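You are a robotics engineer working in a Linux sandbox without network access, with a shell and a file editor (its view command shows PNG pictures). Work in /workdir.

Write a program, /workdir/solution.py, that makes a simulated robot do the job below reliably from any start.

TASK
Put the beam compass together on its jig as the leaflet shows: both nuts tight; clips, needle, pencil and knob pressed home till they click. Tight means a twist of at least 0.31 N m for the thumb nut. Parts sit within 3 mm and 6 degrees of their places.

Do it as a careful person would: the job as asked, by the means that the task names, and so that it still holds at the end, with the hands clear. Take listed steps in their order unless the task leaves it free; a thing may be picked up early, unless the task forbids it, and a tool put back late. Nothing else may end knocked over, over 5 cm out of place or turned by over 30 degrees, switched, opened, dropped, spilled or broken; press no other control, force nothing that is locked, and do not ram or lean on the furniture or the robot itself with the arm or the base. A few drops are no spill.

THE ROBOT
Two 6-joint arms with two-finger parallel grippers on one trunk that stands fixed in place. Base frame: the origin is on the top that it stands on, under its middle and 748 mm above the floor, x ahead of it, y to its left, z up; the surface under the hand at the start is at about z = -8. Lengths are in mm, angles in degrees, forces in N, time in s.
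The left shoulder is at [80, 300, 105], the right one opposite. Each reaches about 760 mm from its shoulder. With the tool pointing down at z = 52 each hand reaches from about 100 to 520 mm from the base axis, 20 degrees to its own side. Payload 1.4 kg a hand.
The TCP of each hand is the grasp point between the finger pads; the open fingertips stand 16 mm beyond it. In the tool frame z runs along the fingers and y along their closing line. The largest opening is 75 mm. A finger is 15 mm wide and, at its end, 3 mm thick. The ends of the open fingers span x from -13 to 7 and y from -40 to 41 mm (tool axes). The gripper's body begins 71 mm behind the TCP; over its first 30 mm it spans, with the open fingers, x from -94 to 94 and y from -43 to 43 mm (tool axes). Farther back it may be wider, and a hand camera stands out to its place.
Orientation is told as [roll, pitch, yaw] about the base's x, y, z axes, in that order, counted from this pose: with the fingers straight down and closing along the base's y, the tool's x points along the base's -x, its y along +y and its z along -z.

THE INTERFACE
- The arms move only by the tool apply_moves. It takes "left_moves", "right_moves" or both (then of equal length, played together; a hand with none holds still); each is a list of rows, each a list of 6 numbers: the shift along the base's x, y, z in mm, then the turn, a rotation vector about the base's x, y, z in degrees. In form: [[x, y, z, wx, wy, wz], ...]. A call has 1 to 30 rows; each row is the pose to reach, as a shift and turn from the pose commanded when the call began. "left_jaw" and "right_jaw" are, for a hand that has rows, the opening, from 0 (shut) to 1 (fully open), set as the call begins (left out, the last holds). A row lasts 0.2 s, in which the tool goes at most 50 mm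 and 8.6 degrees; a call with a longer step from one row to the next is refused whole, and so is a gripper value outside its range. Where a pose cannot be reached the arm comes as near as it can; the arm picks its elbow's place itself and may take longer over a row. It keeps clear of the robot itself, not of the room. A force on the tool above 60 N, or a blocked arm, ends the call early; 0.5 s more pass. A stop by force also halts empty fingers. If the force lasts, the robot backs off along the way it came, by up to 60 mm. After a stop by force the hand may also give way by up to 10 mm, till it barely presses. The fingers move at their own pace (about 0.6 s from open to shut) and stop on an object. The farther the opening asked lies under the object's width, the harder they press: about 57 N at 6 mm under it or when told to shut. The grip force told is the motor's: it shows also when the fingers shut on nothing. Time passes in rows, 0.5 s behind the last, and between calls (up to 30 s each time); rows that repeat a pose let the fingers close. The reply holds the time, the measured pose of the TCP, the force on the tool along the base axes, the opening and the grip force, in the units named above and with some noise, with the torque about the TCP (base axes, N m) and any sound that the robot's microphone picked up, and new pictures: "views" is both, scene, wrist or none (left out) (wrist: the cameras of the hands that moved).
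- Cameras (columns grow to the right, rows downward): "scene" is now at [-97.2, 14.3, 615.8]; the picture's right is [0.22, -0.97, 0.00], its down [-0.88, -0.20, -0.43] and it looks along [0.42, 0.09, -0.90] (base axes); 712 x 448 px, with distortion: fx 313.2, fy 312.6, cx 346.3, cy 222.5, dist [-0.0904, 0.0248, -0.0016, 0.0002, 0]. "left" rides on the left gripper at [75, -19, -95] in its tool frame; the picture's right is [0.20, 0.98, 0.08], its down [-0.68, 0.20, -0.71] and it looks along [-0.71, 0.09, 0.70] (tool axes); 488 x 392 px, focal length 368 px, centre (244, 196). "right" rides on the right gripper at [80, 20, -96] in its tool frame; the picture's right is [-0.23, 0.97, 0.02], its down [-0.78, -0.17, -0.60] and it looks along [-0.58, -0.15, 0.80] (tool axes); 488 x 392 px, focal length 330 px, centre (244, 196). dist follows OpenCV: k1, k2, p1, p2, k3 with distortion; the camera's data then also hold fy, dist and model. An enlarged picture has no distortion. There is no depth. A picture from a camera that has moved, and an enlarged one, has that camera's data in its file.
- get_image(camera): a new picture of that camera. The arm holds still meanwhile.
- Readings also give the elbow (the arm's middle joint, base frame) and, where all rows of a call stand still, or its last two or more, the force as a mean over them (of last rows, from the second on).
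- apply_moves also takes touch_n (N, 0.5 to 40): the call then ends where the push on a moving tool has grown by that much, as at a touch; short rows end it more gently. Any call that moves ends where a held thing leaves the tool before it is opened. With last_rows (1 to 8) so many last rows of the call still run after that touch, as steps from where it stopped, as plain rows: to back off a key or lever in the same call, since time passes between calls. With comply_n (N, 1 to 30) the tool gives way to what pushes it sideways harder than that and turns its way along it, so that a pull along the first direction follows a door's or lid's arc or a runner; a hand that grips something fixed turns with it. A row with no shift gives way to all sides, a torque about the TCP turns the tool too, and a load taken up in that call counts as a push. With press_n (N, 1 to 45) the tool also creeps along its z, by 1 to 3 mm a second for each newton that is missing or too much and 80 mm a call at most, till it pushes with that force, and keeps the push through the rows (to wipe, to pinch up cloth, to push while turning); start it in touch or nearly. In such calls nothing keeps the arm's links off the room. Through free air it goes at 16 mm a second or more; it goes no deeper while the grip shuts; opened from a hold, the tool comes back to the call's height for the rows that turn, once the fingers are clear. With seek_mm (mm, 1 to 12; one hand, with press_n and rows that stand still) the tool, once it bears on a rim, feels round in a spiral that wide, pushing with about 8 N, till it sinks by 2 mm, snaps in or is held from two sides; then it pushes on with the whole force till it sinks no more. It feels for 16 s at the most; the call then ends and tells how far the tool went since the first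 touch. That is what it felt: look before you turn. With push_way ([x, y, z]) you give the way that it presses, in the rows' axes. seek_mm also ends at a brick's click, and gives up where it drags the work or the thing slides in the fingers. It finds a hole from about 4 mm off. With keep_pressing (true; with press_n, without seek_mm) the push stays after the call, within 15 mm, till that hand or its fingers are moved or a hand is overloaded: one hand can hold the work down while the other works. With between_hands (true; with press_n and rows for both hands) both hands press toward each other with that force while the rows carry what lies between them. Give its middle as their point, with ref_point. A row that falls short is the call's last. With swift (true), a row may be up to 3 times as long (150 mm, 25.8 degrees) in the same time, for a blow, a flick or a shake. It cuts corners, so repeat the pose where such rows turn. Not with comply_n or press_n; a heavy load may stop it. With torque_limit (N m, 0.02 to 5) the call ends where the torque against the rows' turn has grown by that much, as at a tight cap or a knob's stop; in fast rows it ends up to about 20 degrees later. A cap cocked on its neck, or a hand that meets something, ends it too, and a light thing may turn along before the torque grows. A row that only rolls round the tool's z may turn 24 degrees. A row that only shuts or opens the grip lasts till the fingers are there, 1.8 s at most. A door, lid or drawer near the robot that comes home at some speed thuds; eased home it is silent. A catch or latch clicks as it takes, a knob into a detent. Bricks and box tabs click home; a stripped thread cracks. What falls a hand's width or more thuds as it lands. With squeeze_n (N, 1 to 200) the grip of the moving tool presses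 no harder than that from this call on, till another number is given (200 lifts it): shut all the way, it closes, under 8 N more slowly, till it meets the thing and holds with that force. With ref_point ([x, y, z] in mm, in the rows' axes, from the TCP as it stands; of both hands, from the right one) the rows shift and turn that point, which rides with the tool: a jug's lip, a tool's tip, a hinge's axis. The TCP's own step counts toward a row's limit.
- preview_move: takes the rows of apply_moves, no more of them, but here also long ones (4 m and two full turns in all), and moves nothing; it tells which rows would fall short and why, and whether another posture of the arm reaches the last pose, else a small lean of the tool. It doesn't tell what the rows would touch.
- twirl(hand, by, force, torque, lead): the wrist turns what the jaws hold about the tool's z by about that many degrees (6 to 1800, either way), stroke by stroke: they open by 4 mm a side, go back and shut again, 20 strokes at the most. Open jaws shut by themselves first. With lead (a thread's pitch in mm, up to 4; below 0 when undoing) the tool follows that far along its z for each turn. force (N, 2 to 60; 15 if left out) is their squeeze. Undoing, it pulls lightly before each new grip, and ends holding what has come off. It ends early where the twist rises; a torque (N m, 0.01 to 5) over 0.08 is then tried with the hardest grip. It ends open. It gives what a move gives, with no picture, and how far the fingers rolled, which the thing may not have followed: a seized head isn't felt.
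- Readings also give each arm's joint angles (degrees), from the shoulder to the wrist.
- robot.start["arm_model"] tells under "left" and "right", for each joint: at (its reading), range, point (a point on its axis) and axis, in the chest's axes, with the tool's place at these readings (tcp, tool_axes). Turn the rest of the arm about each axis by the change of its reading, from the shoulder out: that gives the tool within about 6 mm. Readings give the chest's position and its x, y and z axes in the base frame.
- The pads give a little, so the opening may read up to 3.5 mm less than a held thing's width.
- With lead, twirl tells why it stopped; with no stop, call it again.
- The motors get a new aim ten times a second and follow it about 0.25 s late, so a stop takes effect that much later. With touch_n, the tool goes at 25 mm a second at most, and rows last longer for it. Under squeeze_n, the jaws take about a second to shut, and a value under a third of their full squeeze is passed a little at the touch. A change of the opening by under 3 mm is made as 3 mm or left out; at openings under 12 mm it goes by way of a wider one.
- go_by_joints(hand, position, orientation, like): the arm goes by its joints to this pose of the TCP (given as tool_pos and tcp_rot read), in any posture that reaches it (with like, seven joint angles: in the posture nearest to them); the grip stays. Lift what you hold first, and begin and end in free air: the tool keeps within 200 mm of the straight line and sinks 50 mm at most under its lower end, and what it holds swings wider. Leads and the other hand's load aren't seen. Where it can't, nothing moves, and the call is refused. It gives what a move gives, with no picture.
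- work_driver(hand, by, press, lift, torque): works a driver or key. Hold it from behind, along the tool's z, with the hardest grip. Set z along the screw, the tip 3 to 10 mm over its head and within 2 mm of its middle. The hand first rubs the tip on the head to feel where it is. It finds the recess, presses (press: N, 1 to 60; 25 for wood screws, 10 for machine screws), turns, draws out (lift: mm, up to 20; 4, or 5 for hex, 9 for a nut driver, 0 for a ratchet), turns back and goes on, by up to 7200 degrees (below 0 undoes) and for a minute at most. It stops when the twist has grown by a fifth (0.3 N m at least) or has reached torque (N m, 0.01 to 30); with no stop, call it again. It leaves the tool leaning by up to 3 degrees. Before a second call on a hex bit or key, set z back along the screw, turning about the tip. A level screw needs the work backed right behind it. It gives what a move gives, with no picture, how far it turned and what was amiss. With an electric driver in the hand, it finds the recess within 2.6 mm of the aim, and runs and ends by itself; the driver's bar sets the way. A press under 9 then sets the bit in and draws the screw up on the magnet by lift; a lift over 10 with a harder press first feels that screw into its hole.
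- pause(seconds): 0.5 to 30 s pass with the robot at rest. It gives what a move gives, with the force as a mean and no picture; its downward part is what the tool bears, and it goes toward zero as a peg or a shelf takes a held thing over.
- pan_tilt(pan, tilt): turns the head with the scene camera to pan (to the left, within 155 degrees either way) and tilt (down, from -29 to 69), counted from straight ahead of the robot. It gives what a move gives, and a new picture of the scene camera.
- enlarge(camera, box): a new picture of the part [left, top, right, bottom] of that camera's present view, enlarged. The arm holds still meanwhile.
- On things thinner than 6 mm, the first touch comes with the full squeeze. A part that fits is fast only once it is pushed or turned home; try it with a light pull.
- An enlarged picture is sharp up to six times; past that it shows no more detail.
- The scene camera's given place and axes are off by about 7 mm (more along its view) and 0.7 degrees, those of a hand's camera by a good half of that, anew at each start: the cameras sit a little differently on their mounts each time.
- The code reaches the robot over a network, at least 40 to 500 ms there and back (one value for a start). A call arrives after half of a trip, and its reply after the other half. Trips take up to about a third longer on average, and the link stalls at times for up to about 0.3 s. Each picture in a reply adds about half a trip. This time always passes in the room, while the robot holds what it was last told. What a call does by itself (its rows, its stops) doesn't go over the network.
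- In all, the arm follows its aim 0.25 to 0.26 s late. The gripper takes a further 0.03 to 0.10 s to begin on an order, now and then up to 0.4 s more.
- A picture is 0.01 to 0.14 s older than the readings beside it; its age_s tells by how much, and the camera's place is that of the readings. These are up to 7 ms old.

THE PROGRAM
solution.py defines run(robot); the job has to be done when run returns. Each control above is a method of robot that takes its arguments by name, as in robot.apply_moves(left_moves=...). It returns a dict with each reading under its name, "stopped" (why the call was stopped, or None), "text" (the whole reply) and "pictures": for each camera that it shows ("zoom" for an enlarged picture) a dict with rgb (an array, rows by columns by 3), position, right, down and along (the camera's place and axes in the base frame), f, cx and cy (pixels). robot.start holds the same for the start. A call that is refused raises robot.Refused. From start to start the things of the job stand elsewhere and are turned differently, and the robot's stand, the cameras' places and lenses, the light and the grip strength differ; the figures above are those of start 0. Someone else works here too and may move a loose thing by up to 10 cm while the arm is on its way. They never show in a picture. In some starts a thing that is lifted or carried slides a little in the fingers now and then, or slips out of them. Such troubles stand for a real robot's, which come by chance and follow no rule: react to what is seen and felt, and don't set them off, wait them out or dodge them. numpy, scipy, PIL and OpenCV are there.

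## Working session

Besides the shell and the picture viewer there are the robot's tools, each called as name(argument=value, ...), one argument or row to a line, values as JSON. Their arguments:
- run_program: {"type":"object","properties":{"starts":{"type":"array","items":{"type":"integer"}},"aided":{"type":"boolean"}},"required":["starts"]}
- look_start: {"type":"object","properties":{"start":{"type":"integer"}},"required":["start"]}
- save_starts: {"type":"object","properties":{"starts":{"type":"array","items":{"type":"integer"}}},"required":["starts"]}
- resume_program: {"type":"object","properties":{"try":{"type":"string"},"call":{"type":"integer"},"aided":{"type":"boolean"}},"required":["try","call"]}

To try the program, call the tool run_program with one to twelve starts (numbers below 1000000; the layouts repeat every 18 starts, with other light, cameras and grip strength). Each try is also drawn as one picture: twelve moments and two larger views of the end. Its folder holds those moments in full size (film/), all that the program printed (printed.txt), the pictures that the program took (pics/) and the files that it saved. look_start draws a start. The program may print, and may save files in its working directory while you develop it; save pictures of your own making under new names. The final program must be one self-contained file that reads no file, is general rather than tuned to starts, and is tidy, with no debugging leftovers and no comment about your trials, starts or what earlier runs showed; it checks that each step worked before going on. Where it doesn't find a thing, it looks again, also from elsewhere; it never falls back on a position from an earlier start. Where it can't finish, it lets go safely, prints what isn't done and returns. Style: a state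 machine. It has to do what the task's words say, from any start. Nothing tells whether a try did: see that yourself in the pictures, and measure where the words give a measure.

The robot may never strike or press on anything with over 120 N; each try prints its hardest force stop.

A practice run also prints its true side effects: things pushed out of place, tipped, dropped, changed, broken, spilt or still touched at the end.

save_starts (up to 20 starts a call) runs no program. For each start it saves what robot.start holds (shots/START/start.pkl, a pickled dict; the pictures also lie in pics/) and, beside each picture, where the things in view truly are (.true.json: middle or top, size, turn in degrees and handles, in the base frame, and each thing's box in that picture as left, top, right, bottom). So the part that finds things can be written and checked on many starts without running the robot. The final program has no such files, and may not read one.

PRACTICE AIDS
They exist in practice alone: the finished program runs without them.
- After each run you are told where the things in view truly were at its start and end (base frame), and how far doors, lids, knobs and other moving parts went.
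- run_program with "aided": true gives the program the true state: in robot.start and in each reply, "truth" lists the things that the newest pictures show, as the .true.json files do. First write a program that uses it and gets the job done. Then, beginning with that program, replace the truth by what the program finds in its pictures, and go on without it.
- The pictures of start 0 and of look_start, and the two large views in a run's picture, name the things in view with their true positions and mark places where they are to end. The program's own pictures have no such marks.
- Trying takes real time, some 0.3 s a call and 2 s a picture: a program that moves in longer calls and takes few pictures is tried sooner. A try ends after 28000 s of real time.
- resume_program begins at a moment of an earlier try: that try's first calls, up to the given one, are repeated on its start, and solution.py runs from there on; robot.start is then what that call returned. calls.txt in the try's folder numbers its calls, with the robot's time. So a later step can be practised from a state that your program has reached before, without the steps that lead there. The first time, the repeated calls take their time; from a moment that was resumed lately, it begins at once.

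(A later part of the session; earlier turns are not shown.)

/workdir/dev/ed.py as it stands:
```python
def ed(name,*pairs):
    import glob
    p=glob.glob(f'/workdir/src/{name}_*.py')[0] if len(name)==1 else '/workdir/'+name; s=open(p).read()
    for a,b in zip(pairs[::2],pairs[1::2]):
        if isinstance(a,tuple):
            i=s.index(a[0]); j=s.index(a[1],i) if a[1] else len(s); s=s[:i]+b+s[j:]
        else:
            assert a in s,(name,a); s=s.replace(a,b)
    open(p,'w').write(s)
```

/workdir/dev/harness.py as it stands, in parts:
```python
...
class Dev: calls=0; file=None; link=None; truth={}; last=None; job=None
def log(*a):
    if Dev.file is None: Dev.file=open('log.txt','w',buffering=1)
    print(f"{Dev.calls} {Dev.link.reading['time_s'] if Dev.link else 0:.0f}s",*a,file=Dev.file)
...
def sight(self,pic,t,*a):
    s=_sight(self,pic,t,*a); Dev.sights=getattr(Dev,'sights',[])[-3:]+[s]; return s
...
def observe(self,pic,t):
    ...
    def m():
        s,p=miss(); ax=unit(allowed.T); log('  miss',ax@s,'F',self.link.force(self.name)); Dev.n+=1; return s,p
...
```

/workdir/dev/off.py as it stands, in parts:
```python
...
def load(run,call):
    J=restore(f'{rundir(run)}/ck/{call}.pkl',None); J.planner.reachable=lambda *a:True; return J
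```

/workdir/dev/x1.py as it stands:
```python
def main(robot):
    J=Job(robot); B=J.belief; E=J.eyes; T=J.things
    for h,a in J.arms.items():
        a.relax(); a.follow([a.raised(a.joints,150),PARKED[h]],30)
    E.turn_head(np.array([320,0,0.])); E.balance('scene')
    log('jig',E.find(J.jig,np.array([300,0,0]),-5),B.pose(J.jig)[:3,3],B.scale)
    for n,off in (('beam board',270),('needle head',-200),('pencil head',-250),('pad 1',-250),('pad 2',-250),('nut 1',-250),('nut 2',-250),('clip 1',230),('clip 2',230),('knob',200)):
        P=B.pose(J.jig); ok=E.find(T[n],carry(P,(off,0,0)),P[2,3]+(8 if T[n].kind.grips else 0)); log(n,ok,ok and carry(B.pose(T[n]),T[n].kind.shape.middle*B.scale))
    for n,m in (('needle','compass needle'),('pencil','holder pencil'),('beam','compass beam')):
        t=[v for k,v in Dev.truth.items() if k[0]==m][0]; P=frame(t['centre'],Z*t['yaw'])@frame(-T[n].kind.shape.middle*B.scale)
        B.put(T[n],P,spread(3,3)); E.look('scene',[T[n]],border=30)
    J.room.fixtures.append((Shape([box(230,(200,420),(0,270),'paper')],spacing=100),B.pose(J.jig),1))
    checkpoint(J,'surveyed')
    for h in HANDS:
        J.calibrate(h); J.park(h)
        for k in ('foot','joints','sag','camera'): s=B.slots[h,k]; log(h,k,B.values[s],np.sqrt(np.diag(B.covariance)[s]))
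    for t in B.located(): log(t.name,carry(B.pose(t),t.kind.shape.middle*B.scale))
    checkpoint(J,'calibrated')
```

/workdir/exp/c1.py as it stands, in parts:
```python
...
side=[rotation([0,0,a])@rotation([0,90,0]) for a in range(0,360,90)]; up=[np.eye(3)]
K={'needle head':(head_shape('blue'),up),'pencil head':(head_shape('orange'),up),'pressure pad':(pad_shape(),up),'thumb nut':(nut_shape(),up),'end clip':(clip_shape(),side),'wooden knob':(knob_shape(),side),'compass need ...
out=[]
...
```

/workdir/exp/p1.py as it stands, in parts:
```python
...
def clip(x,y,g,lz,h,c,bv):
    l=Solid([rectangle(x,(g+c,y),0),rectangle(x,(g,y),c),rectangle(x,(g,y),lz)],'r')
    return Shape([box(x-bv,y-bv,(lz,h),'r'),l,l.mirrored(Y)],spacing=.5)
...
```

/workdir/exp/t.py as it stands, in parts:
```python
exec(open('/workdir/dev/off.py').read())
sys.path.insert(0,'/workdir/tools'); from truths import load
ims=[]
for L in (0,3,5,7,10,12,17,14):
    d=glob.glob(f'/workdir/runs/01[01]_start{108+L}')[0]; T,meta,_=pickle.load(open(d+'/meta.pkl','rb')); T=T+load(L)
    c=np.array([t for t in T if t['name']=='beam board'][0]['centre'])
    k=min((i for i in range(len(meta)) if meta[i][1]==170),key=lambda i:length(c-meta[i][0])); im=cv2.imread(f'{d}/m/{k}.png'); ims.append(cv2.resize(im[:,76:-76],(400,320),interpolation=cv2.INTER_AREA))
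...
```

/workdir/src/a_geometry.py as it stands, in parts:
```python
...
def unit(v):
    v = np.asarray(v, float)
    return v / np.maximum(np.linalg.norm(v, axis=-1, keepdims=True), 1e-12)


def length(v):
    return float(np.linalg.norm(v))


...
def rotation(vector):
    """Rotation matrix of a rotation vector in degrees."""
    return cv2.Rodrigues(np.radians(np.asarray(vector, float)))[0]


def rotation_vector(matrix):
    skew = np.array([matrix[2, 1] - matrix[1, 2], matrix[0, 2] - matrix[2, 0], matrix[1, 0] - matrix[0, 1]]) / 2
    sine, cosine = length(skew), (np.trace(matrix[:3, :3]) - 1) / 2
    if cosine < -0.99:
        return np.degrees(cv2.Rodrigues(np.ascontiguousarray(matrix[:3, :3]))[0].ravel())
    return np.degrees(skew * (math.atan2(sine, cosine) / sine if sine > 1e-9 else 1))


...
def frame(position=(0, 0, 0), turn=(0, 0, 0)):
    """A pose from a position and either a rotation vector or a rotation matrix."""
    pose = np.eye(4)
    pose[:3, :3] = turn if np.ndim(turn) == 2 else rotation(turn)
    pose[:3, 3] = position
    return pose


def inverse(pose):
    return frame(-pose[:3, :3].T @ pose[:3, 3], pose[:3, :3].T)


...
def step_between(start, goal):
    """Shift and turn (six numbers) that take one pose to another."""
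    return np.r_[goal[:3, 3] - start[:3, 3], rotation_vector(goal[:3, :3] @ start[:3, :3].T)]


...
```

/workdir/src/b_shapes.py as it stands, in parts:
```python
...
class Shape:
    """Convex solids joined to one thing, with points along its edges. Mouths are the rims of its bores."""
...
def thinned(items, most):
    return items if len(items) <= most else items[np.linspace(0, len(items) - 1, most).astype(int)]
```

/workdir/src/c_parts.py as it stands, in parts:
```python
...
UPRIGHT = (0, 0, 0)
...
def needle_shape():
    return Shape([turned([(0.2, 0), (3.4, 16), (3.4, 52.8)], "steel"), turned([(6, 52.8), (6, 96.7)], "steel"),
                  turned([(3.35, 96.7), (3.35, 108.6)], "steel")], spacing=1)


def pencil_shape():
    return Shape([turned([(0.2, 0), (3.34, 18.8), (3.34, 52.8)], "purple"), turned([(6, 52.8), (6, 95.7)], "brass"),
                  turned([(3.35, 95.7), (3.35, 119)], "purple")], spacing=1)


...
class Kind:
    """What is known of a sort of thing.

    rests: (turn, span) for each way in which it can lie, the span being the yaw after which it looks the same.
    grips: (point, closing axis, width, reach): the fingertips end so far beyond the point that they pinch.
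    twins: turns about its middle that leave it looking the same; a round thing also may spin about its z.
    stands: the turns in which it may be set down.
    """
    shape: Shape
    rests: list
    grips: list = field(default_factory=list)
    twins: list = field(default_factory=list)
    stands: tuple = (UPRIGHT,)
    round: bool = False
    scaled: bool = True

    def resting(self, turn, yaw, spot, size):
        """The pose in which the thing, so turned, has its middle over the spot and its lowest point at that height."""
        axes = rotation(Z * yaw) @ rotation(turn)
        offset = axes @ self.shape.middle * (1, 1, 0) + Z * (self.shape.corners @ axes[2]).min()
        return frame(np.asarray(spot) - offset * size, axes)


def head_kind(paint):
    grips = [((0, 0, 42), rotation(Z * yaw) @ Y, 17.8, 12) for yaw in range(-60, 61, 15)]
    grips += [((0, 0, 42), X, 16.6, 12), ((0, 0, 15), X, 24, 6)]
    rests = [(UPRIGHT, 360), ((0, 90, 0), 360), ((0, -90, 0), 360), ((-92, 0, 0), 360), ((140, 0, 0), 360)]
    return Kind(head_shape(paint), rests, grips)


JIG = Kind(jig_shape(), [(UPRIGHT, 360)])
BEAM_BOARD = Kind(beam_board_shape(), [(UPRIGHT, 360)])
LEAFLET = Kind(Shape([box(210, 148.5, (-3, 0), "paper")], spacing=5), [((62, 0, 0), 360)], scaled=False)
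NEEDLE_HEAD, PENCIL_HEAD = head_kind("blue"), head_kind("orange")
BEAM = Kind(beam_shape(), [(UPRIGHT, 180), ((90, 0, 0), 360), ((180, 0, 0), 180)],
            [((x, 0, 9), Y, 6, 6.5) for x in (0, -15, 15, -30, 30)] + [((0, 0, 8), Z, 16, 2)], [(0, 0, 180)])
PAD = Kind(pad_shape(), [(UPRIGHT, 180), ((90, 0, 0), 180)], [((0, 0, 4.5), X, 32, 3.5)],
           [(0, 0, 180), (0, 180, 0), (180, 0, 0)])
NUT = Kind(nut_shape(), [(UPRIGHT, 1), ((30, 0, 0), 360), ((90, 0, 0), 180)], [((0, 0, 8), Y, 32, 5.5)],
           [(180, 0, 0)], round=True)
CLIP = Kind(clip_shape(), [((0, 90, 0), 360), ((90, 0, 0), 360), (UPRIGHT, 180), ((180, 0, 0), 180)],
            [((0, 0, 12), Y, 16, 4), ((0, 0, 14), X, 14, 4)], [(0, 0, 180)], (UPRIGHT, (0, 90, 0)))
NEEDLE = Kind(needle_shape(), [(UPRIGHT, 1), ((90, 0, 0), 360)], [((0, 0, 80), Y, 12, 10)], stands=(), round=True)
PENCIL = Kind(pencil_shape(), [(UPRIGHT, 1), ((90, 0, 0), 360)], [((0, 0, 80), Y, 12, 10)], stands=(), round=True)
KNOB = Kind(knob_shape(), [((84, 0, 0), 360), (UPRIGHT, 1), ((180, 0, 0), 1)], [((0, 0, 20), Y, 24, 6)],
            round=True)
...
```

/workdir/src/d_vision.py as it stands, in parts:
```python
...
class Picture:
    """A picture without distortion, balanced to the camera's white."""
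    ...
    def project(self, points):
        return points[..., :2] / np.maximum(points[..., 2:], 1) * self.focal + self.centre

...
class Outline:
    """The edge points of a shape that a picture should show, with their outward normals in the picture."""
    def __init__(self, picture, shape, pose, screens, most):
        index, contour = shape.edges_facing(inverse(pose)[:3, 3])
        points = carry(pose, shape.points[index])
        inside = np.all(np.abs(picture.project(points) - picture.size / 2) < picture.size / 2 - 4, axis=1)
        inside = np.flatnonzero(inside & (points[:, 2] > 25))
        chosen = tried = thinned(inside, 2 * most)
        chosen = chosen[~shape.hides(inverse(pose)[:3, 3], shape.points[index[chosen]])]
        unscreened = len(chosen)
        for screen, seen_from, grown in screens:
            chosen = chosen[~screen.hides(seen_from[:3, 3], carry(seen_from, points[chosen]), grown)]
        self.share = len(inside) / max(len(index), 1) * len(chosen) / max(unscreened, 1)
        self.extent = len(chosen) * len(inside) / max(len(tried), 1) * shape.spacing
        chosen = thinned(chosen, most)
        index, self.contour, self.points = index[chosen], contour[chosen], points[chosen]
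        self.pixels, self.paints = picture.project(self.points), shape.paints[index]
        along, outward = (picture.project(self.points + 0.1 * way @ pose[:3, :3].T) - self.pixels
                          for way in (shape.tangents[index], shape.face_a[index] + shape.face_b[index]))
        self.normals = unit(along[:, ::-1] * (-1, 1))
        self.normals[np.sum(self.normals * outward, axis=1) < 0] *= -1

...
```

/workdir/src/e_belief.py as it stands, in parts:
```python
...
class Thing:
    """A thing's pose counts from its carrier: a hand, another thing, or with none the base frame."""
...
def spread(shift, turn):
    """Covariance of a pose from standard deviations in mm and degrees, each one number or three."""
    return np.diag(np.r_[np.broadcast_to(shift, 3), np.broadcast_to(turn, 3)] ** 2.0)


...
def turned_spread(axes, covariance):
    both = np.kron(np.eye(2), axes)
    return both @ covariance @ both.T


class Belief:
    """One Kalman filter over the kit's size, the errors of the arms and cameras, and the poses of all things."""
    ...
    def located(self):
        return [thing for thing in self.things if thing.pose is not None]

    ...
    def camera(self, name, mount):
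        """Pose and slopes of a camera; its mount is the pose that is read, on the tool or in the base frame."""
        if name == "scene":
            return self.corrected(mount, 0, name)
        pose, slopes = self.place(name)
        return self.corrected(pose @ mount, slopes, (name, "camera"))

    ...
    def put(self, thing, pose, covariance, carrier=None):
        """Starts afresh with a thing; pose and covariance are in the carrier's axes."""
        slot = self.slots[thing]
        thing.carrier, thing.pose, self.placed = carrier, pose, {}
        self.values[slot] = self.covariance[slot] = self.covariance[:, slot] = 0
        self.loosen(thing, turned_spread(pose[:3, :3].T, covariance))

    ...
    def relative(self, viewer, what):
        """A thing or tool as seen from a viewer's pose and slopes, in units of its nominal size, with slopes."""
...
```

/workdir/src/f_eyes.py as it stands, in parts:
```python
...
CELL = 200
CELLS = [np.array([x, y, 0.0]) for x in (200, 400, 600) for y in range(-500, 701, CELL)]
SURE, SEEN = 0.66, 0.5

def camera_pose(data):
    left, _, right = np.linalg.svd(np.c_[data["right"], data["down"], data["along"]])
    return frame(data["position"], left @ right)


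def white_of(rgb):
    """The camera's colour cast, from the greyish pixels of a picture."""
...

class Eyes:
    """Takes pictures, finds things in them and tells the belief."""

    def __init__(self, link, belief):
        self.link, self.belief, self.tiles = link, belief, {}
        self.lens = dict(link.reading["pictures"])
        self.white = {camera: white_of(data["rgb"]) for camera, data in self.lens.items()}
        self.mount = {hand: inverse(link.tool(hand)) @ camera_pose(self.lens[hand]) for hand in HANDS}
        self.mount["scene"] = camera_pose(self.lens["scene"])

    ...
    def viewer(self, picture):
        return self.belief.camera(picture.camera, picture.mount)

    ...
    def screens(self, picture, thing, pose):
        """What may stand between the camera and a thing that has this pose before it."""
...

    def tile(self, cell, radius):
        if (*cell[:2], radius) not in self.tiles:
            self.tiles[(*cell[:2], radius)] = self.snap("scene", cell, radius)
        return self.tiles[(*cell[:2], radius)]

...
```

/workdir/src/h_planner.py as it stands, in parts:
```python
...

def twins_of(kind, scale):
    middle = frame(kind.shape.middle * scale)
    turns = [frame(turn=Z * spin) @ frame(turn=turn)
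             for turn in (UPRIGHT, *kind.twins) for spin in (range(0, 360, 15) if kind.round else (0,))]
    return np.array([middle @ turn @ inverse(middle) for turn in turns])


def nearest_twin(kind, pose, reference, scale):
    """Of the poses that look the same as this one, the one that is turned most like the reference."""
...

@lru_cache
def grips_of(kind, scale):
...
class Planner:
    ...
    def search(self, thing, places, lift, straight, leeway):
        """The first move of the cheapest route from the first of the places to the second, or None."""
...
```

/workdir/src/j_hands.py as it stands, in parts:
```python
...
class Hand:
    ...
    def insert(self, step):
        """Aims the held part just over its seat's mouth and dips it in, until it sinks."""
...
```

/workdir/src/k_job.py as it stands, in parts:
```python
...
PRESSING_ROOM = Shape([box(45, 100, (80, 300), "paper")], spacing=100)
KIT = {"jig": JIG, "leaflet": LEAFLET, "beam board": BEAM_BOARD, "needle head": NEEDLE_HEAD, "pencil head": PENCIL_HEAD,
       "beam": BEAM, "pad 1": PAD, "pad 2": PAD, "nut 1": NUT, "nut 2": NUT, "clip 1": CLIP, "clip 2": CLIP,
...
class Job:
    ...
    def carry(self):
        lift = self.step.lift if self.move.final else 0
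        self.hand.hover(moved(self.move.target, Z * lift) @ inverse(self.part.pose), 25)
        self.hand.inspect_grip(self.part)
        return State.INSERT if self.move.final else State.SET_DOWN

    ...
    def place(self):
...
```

View /workdir/tmp/a.png

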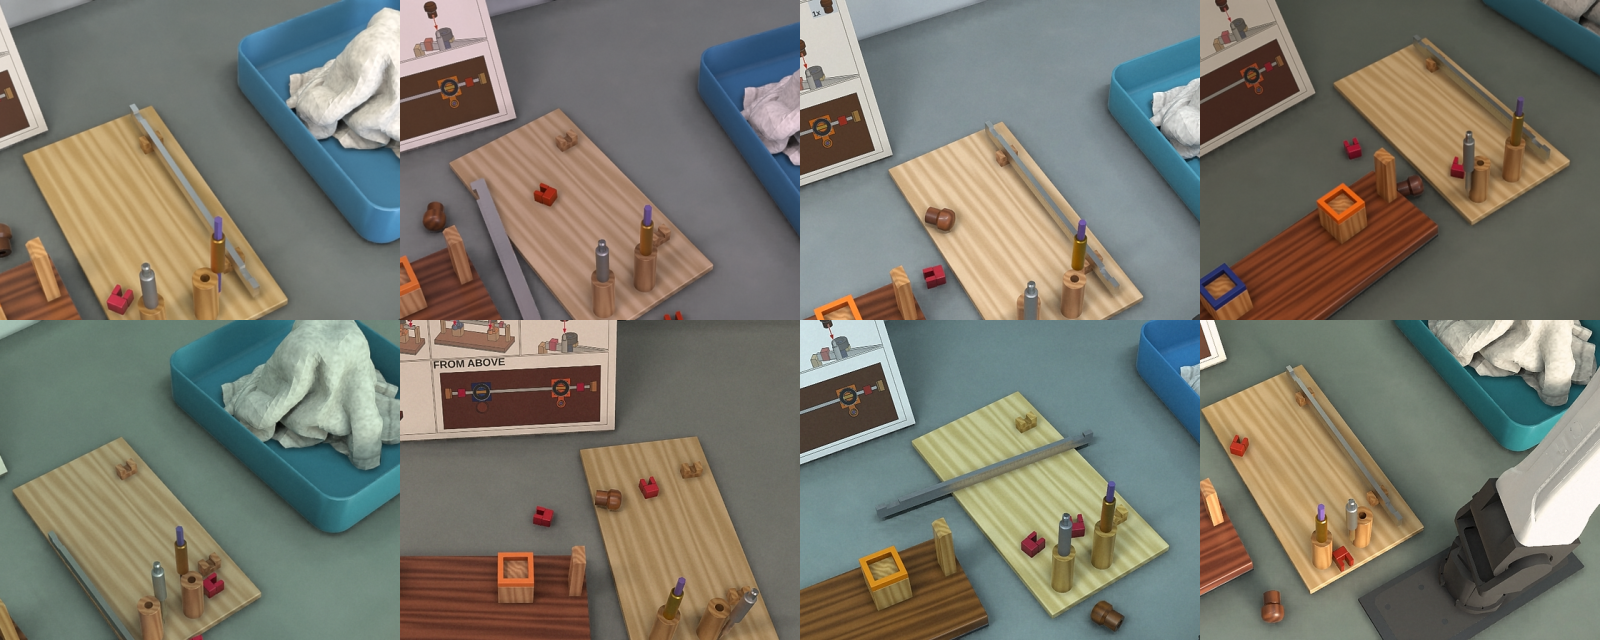

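```bash
cd /workdir; python3 - <<'E'
exec(open('/workdir/dev/ed.py').read())
ed('c','''    stands: the turns in which it may be set down.
''','''    stands: the turns in which it may be set down.
    crown: the piece that still shows when it stands in a holder.
''','''    round: bool = False
''','''    crown: Shape = None
    round: bool = False
''',
('NEEDLE = Kind','KNOB ='),'NEEDLE, PENCIL = pin_kind(needle_shape()), pin_kind(pencil_shape())\n',
'JIG = Kind(','''def pin_kind(shape):
    return Kind(shape, [(UPRIGHT, 1), ((90, 0, 0), 360)], [((0, 0, 80), Y, 12, 10)], stands=(),
                crown=Shape(shape.solids[1:], spacing=1), round=True)


JIG = Kind(''',
'''    def resting(self''','''    def leanings(self):
        """The rests, and each of them propped up on one side."""
        tilt, rests = min(18, 450 / self.shape.radius), list(self.rests)
        for turn, span in self.rests:
            axes = {1: [X], 180: [X, Y], 360: [X, Y, -X, -Y]}[span] if self.grips else []
            rests += [(rotation_vector(rotation(axis * tilt) @ rotation(turn)), 360) for axis in axes]
        return rests

    def resting(self''')
ed('d','''        chosen = tried = thinned(inside, 2 * most)
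''','''        lengths = np.linalg.norm(np.cross(shape.tangents[index[inside]] @ pose[:3, :3].T, unit(points[inside])), axis=1)
        evenly = inside[np.diff(np.round(np.cumsum(lengths)), prepend=0) > 0]
        chosen = tried = thinned(evenly, 2 * most)
''','self.extent = len(chosen) * len(inside)','self.extent = len(chosen) * len(evenly)')
ed('f','SURE, SEEN = 0.66, 0.5','BEYOND_DOUBT, SURE, FOUND, SEEN = 0.76, 0.66, 0.58, 0.5',
('    def tile(self',None),'''
class Finder:
    """Searches pictures for things whose place is not known."""

    def __init__(self, eyes):
        self.eyes, self.belief, self.tiles = eyes, eyes.belief, {}

    def claimed(self, picture, thing):
        """The areas of a picture that show the thing's look-alikes."""
        eye, areas = inverse(self.eyes.viewer(picture)[0]), []
        for other in self.belief.located():
            if other is not thing and (other.kind in (thing.kind, LEAFLET, JIG) or other.carrier):
                pose, size = eye @ self.belief.pose(other), self.belief.size(other)
                solids = [carry(pose, solid.corners * size) for solid in other.kind.shape.solids[other.kind is JIG:]]
                areas += [picture.project(corners) for corners in solids if corners[:, 2].min() > 30]
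        return areas

    def guesses(self, picture, thing, spot, rests, reach, heading=None):
        """(score, pose in the base frame) of clearly different ways in which a thing may lie near a spot."""
        kind, eye, claimed = thing.kind, self.eyes.viewer(picture)[0], self.claimed(picture, thing)
        unsure = kind.scaled and self.belief.covariance[0, 0] > 0.02 ** 2
        doubt, found = turned_spread(eye[:3, :3].T, spread((1, 1, 0.01), 0.001)), []
        pixels = reach * picture.focal / max(carry(inverse(eye), spot)[2], 100)
        for size in (0.95, 1, 1.05) if unsure else (self.belief.size(thing),):
            poses = [kind.resting(turn, yaw, spot, size) for turn, span in rests
                     for yaw in np.arange(0, span, np.clip(400 / kind.shape.radius, 3, 15))]
            poses = [inverse(eye) @ pose for pose in poses if heading is None or abs(pose[:3, 0] @ heading) > 0.99]
            poses = [frame(pose[:3, 3] / size, pose[:3, :3]) for pose in poses]
            found += [(score, eye @ frame(pose[:3, 3] * size, pose[:3, :3]))
                      for score, pose in search(picture, kind.crown or kind.shape, poses, doubt, pixels, (), claimed)]
        return distinct(found, kind, 25, 7)

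    def suppose(self, thing, pose):
        extent = thing.kind.shape.high - thing.kind.shape.low
        turns = np.minimum(8, 600 / np.sqrt(extent @ extent - extent ** 2)) if thing.kind.grips else (0.05, 0.05, 3)
        turns = 4 if thing.kind is LEAFLET else turns
        self.belief.put(thing, pose, spread((8, 8, 6), 0) + turned_spread(pose[:3, :3], spread(0, turns)))

    def test(self, picture, thing, pose):
        """The score and the fitted pose of a guess."""
        self.suppose(thing, pose)
        sighting, thing.pose = self.eyes.sight(picture, thing), None
        if sighting is None or sighting.share < 0.25:
            return 0, pose
        fitted = frame(sighting.pose[:3, 3] * self.belief.size(thing), sighting.pose[:3, :3])
        score = sighting.score - 0.3 * max(0.5 - sighting.share, 0)
        return score, self.eyes.viewer(picture)[0] @ fitted if thing.kind.grips else pose

    def examine(self, camera, thing, pose):
        """Takes a close look at a guess, trying all ways of lying there. Gives the best score, pose and picture."""
        kind, corners = thing.kind, carry(pose, thing.kind.shape.corners * self.belief.size(thing))
        picture = self.eyes.snap(camera, corners, 30)
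        spot = np.r_[carry(pose, kind.shape.middle)[:2], corners[:, 2].min()]
        others = self.guesses(picture, thing, spot, kind.leanings(), 20, pose[:3, 0] if kind.shape.radius > 100 else None)
        tests = [self.test(picture, thing, start) for start in [pose] + [start for _, start in others]]
        order = np.argsort([-score - 0.04 * (k == 0) for k, (score, _) in enumerate(tests)])
        return *self.test(picture, thing, tests[order[0]][1]), picture

    def accept(self, thing, score, pose, picture):
        thing.pose = None
        if score > FOUND:
            self.suppose(thing, pose)
            self.eyes.observe(picture, thing)
        return score > FOUND

    def confirm(self, camera, thing):
        """Finds a thing anew near its believed place, or else forgets that place."""
        return self.accept(thing, *self.examine(camera, thing, self.belief.pose(thing)))

    def tile(self, camera, cell, radius):
        key = camera, *cell[:2], radius
        if key not in self.tiles:
            self.tiles[key] = self.eyes.snap(camera, cell, radius)
        return self.tiles[key]

    def find(self, camera, thing, cells, floor, refuted=()):
        """Searches cells of the table, the first few first. floor is about the height of the thing's underside."""
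        kind, best = thing.kind, (0, None, None)
        for some in filter(None, (cells[:4], cells[4:9], cells[9:])):
            found = []
            for cell, rest in itertools.product(some, kind.rests):
                picture = self.tile(camera, cell + Z * floor, 170 if kind.shape.radius < 100 else 280)
                found += self.guesses(picture, thing, cell + Z * floor, [rest], 0.7 * CELL)
            found = [each for each in found if all(length(each[1][:3, 3] - spot) > 30 for spot in refuted)]
            for _, pose in distinct(found, kind, 10 if kind.shape.radius > 100 else 180, 5):
                best = max(best, self.examine(camera, thing, pose), key=lambda each: each[0])
                if best[0] > BEYOND_DOUBT:
                    break
            if best[0] > SURE:
                break
        return self.accept(thing, *best)
''','self.link, self.belief, self.tiles = link, belief, {}','self.link, self.belief = link, belief',
'class Eyes:','''def cells_near(point):
    return sorted(CELLS, key=lambda cell: length((cell - point)[:2]))


def distinct(guesses, kind, angle, most):
    """The best of (score, pose) that lie apart or differ by more than an angle."""
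    kept = []
    for score, pose in sorted(guesses, key=lambda each: -each[0]):
        if all(length(carry(pose - other, kind.shape.middle)) > 20
               or length(step_between(nearest_twin(kind, pose, other, 1), other)[3:]) > angle for _, other in kept):
            kept.append((score, pose))
        if len(kept) == most:
            break
    return kept


class Eyes:''')
s=open('src/h_planner.py').read(); a=s.index('def twins_of'); b=s.index('@lru_cache'); tw=s[a:b]; open('src/h_planner.py','w').write(s[:a]+s[b:])
ed('c','def head_kind',tw+'def head_kind')
E
cat > exp/d1.py <<'E'
# offline detection test on the mosaics
import pickle,glob,sys,time,os
for f in sorted(glob.glob('/workdir/src/[a-f]_*.py')): exec(compile(open(f).read(),f,'exec'))
np.set_printoptions(precision=2,suppress=True,linewidth=190)
sys.path.insert(0,'/workdir/tools'); from truths import load
class Fake(Eyes):
    def __init__(s,d,belief):
        s.T,s.meta,r=pickle.load(open(d+'/meta.pkl','rb')); s.d=d; s.belief=belief
        k=[i for i,m in enumerate(s.meta) if m[:2]==((200,-100,10),280)][0]; s.w=white_of(s.rgb(k))
    def rgb(s,k): return cv2.imread(f'{s.d}/m/{k}.png')[...,::-1].copy()
    def body(s,h): return []
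    def snap(s,cam,pts,border):
        pts=np.atleast_2d(pts)
        def cost(i):
            c,rad,p=s.meta[i]
            if len(pts)==1: return (rad!=border)*1e4+length(pts[0]-c)
            q=carry(inverse(s.belief.camera('scene',camera_pose(p))[0]),pts); uv=q[:,:2]/q[:,2:]*p['f']+[p['cx'],p['cy']]; e=(abs(uv-[356,224])/[356,224]).max()
            return (e>.95)*1e4*e+rad+e
        k=min(range(len(s.meta)),key=cost); return Picture('scene',dict(s.meta[k][2],rgb=s.rgb(k)),s.w,camera_pose(s.meta[k][2]))
class F(Finder):
    def examine(s,c,t,pose):
        r=Finder.examine(s,c,t,pose); s.log.append((r[0],carry(r[1],t.kind.shape.middle),r[2])); return r
def overlay(E,pic,t,size=150):
    M,_=E.belief.relative(E.viewer(pic),t); o=Outline(pic,t.kind.shape,M,E.screens(pic,t,M),2000); im=pic.rgb.copy()
    if not len(o): return np.zeros((size,size,3),np.uint8)
    c=(o.pixels.min(0)+o.pixels.max(0))/2; k=size/(np.ptp(o.pixels,axis=0).max()*1.25+6); im=cv2.warpAffine(im,np.c_[np.eye(2)*k,size/2-c*k],(size,size))
    q=np.round((o.pixels-c)*k+size/2).astype(int); im[q[:,1],q[:,0]]=(0,255,0); return im
K=[('compass jig',JIG,0),('beam board',BEAM_BOARD,270),('needle head',NEEDLE_HEAD,-200),('pencil head',PENCIL_HEAD,-250),('pressure pad',PAD,-250),('pressure pad',PAD,-250),('thumb nut',NUT,-250),('thumb nut',NUT,-250),('holder pencil',PENCIL,270),('compass needle',NEEDLE,270),('end clip',CLIP,230),('end clip',CLIP,230),('wooden knob',KNOB,200),('compass beam',BEAM,300)]
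if os.environ.get('ONLY'): K=K[:2]+[k for k in K[2:] if k[0].split()[1] in os.environ['ONLY']]
rows=[]
for st in sys.argv[2:]:
    d=glob.glob(f'/workdir/runs/01[01]_start{st}')[0]; things=[Thing(n,k) for n,k,_ in K]; leaf=Thing('l',LEAFLET); B=Belief(things+[leaf]); E=Fake(d,B); Fi=F(E); T=E.T+load(int(st)%18); out=[]; ims=[]; t00=time.process_time()
    for t,(_,_,off) in zip(things,K):
        Fi.log=[]; t0=time.process_time(); J=B.pose(things[0]) if off else frame((300,0,-5))
        ok=Fi.find('scene',t,cells_near(carry(J,(off,0,0))),J[2,3]+(7 if t.kind.grips else 0))
        if not off: B.put(leaf,B.pose(t)@LEAFLET.resting((62,0,0),0,(0,290,0),1),spread(1,1))
        err=lambda c:min([length(c-u['centre']) for u in T if u['name']==t.name],default=-1)
        e=err(carry(B.pose(t),t.kind.shape.middle*B.scale)) if ok else 999; b=max(Fi.log,key=lambda l:l[0])
        out.append(f"{t.name.split()[1][:3]}{b[0]*100:.0f}"+(f" E{e:.0f}" if e>18 else '')+(f" n{len(Fi.log)}f{max([l[0] for l in Fi.log if length(l[1]-b[1])>25],default=0)*100:.0f}" if len(Fi.log)>1 else '')+(f" {time.process_time()-t0:.0f}s" if time.process_time()-t0>8 else ''))
        ims.append(overlay(E,b[2],t,110) if ok else np.zeros((110,110,3),np.uint8))
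    print(st,f'{time.process_time()-t00:.0f}s',' '.join(out),flush=True); rows.append(np.hstack(ims))
cv2.imwrite(sys.argv[1],np.vstack(rows)[...,::-1])
E
export OPENBLAS_NUM_THREADS=1; (python3 exp/d1.py tmp/b.png 117 118 119 120 121 122 124 125 > tmp/b.txt 2>&1 &) ; timeout 570 python3 exp/d1.py tmp/a.png 108 109 110 111 112 113 114 115 116; cat tmp/b.txt
```

```text
108 13s jig88 boa74 n5f0 hea79 hea78 pad81 E21 pad80 E23 nut88 nut89 pen78 nee84 cli86 E19 cli82 kno76 E20 bea83 E28
109 18s jig81 boa74 n5f27 hea74 E21 n5f58 hea84 E23 pad78 E31 pad76 E25 nut92 nut86 E18 pen76 nee75 n5f63 cli76 E21 cli78 kno89 E26 bea96 E20
110 17s jig89 boa73 E20 n5f28 hea84 E22 hea87 E22 n2f26 pad85 n2f0 pad83 n2f0 nut85 nut79 pen78 E22 nee85 n3f62 cli82 E22 cli72 E21 n5f18 kno76 n5f20 bea94 E351
111 16s jig88 boa70 n5f66 hea85 hea81 pad85 pad86 nut83 nut87 pen79 nee77 n5f62 cli76 cli73 n5f73 kno87 E18 bea90
112 25s jig89 boa70 n5f68 hea71 n5f26 hea81 pad88 pad87 nut87 nut88 pen55 E999 n15f21 nee89 cli81 cli76 n5f28 kno86 bea78 E268
113 18s jig89 boa72 n5f70 hea86 hea85 n2f28 pad87 pad89 nut81 nut67 n5f51 pen83 nee70 n5f59 cli77 cli75 n5f23 kno91 E19 bea84 E345
114 20s jig88 boa74 n5f70 hea91 hea76 n5f22 pad88 pad86 nut75 n5f67 nut67 n5f55 pen81 E19 n2f0 nee66 n5f63 cli86 cli83 kno91 E24 bea85 E351
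115 18s jig87 boa68 n5f23 hea81 E21 hea86 E23 pad85 E20 pad86 n2f61 nut84 E19 nut84 E19 pen79 E33 nee75 E27 n5f51 cli84 n2f74 cli74 E35 n5f22 kno68 E82 n5f64 bea95 E292
116 18s jig88 boa71 n5f22 hea85 hea88 pad87 pad87 n2f0 nut89 n2f73 nut73 n5f71 pen88 nee79 cli85 cli87 n5f76 kno91 E23 bea77 E42 n2f56
117 18s jig74 E27 n5f24 boa77 n2f74 hea84 E31 hea81 E34 pad88 E33 pad86 E32 nut81 E31 nut89 E29 pen85 E24 nee66 E356 n10f60 cli85 E26 cli78 E28 kno84 E27 bea92 E25
118 27s jig87 boa65 n15f62 hea80 hea79 pad86 pad83 n2f16 nut86 nut89 pen64 n15f36 nee78 n4f63 cli85 n2f73 cli74 n5f18 kno87 E31 bea92
119 25s jig89 boa75 n5f73 hea77 n5f0 hea82 pad79 pad78 E19 nut89 nut79 pen77 E27 n5f10 nee47 E999 n15f44 cli83 cli78 n5f64 kno91 E24 bea91 E25
120 21s jig86 boa76 n5f24 hea81 hea77 pad85 pad85 nut93 nut79 pen84 nee59 n15f41 cli87 cli78 kno86 n2f0 bea78 E345 n2f66
121 20s jig88 boa75 n5f73 hea79 hea83 pad75 n5f65 pad65 n15f50 nut88 nut91 pen84 nee85 n2f62 cli78 cli78 kno76 bea83 E358
122 20s jig79 boa74 n5f70 hea86 E19 hea84 E20 pad86 pad85 nut83 nut84 pen78 E22 nee59 E303 n15f43 cli86 E19 cli82 kno85 E23 bea88 E30
124 17s jig89 boa69 n5f21 hea71 n5f27 hea87 pad90 pad86 nut88 nut81 pen84 nee82 cli85 cli80 kno81 bea93 E261
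```

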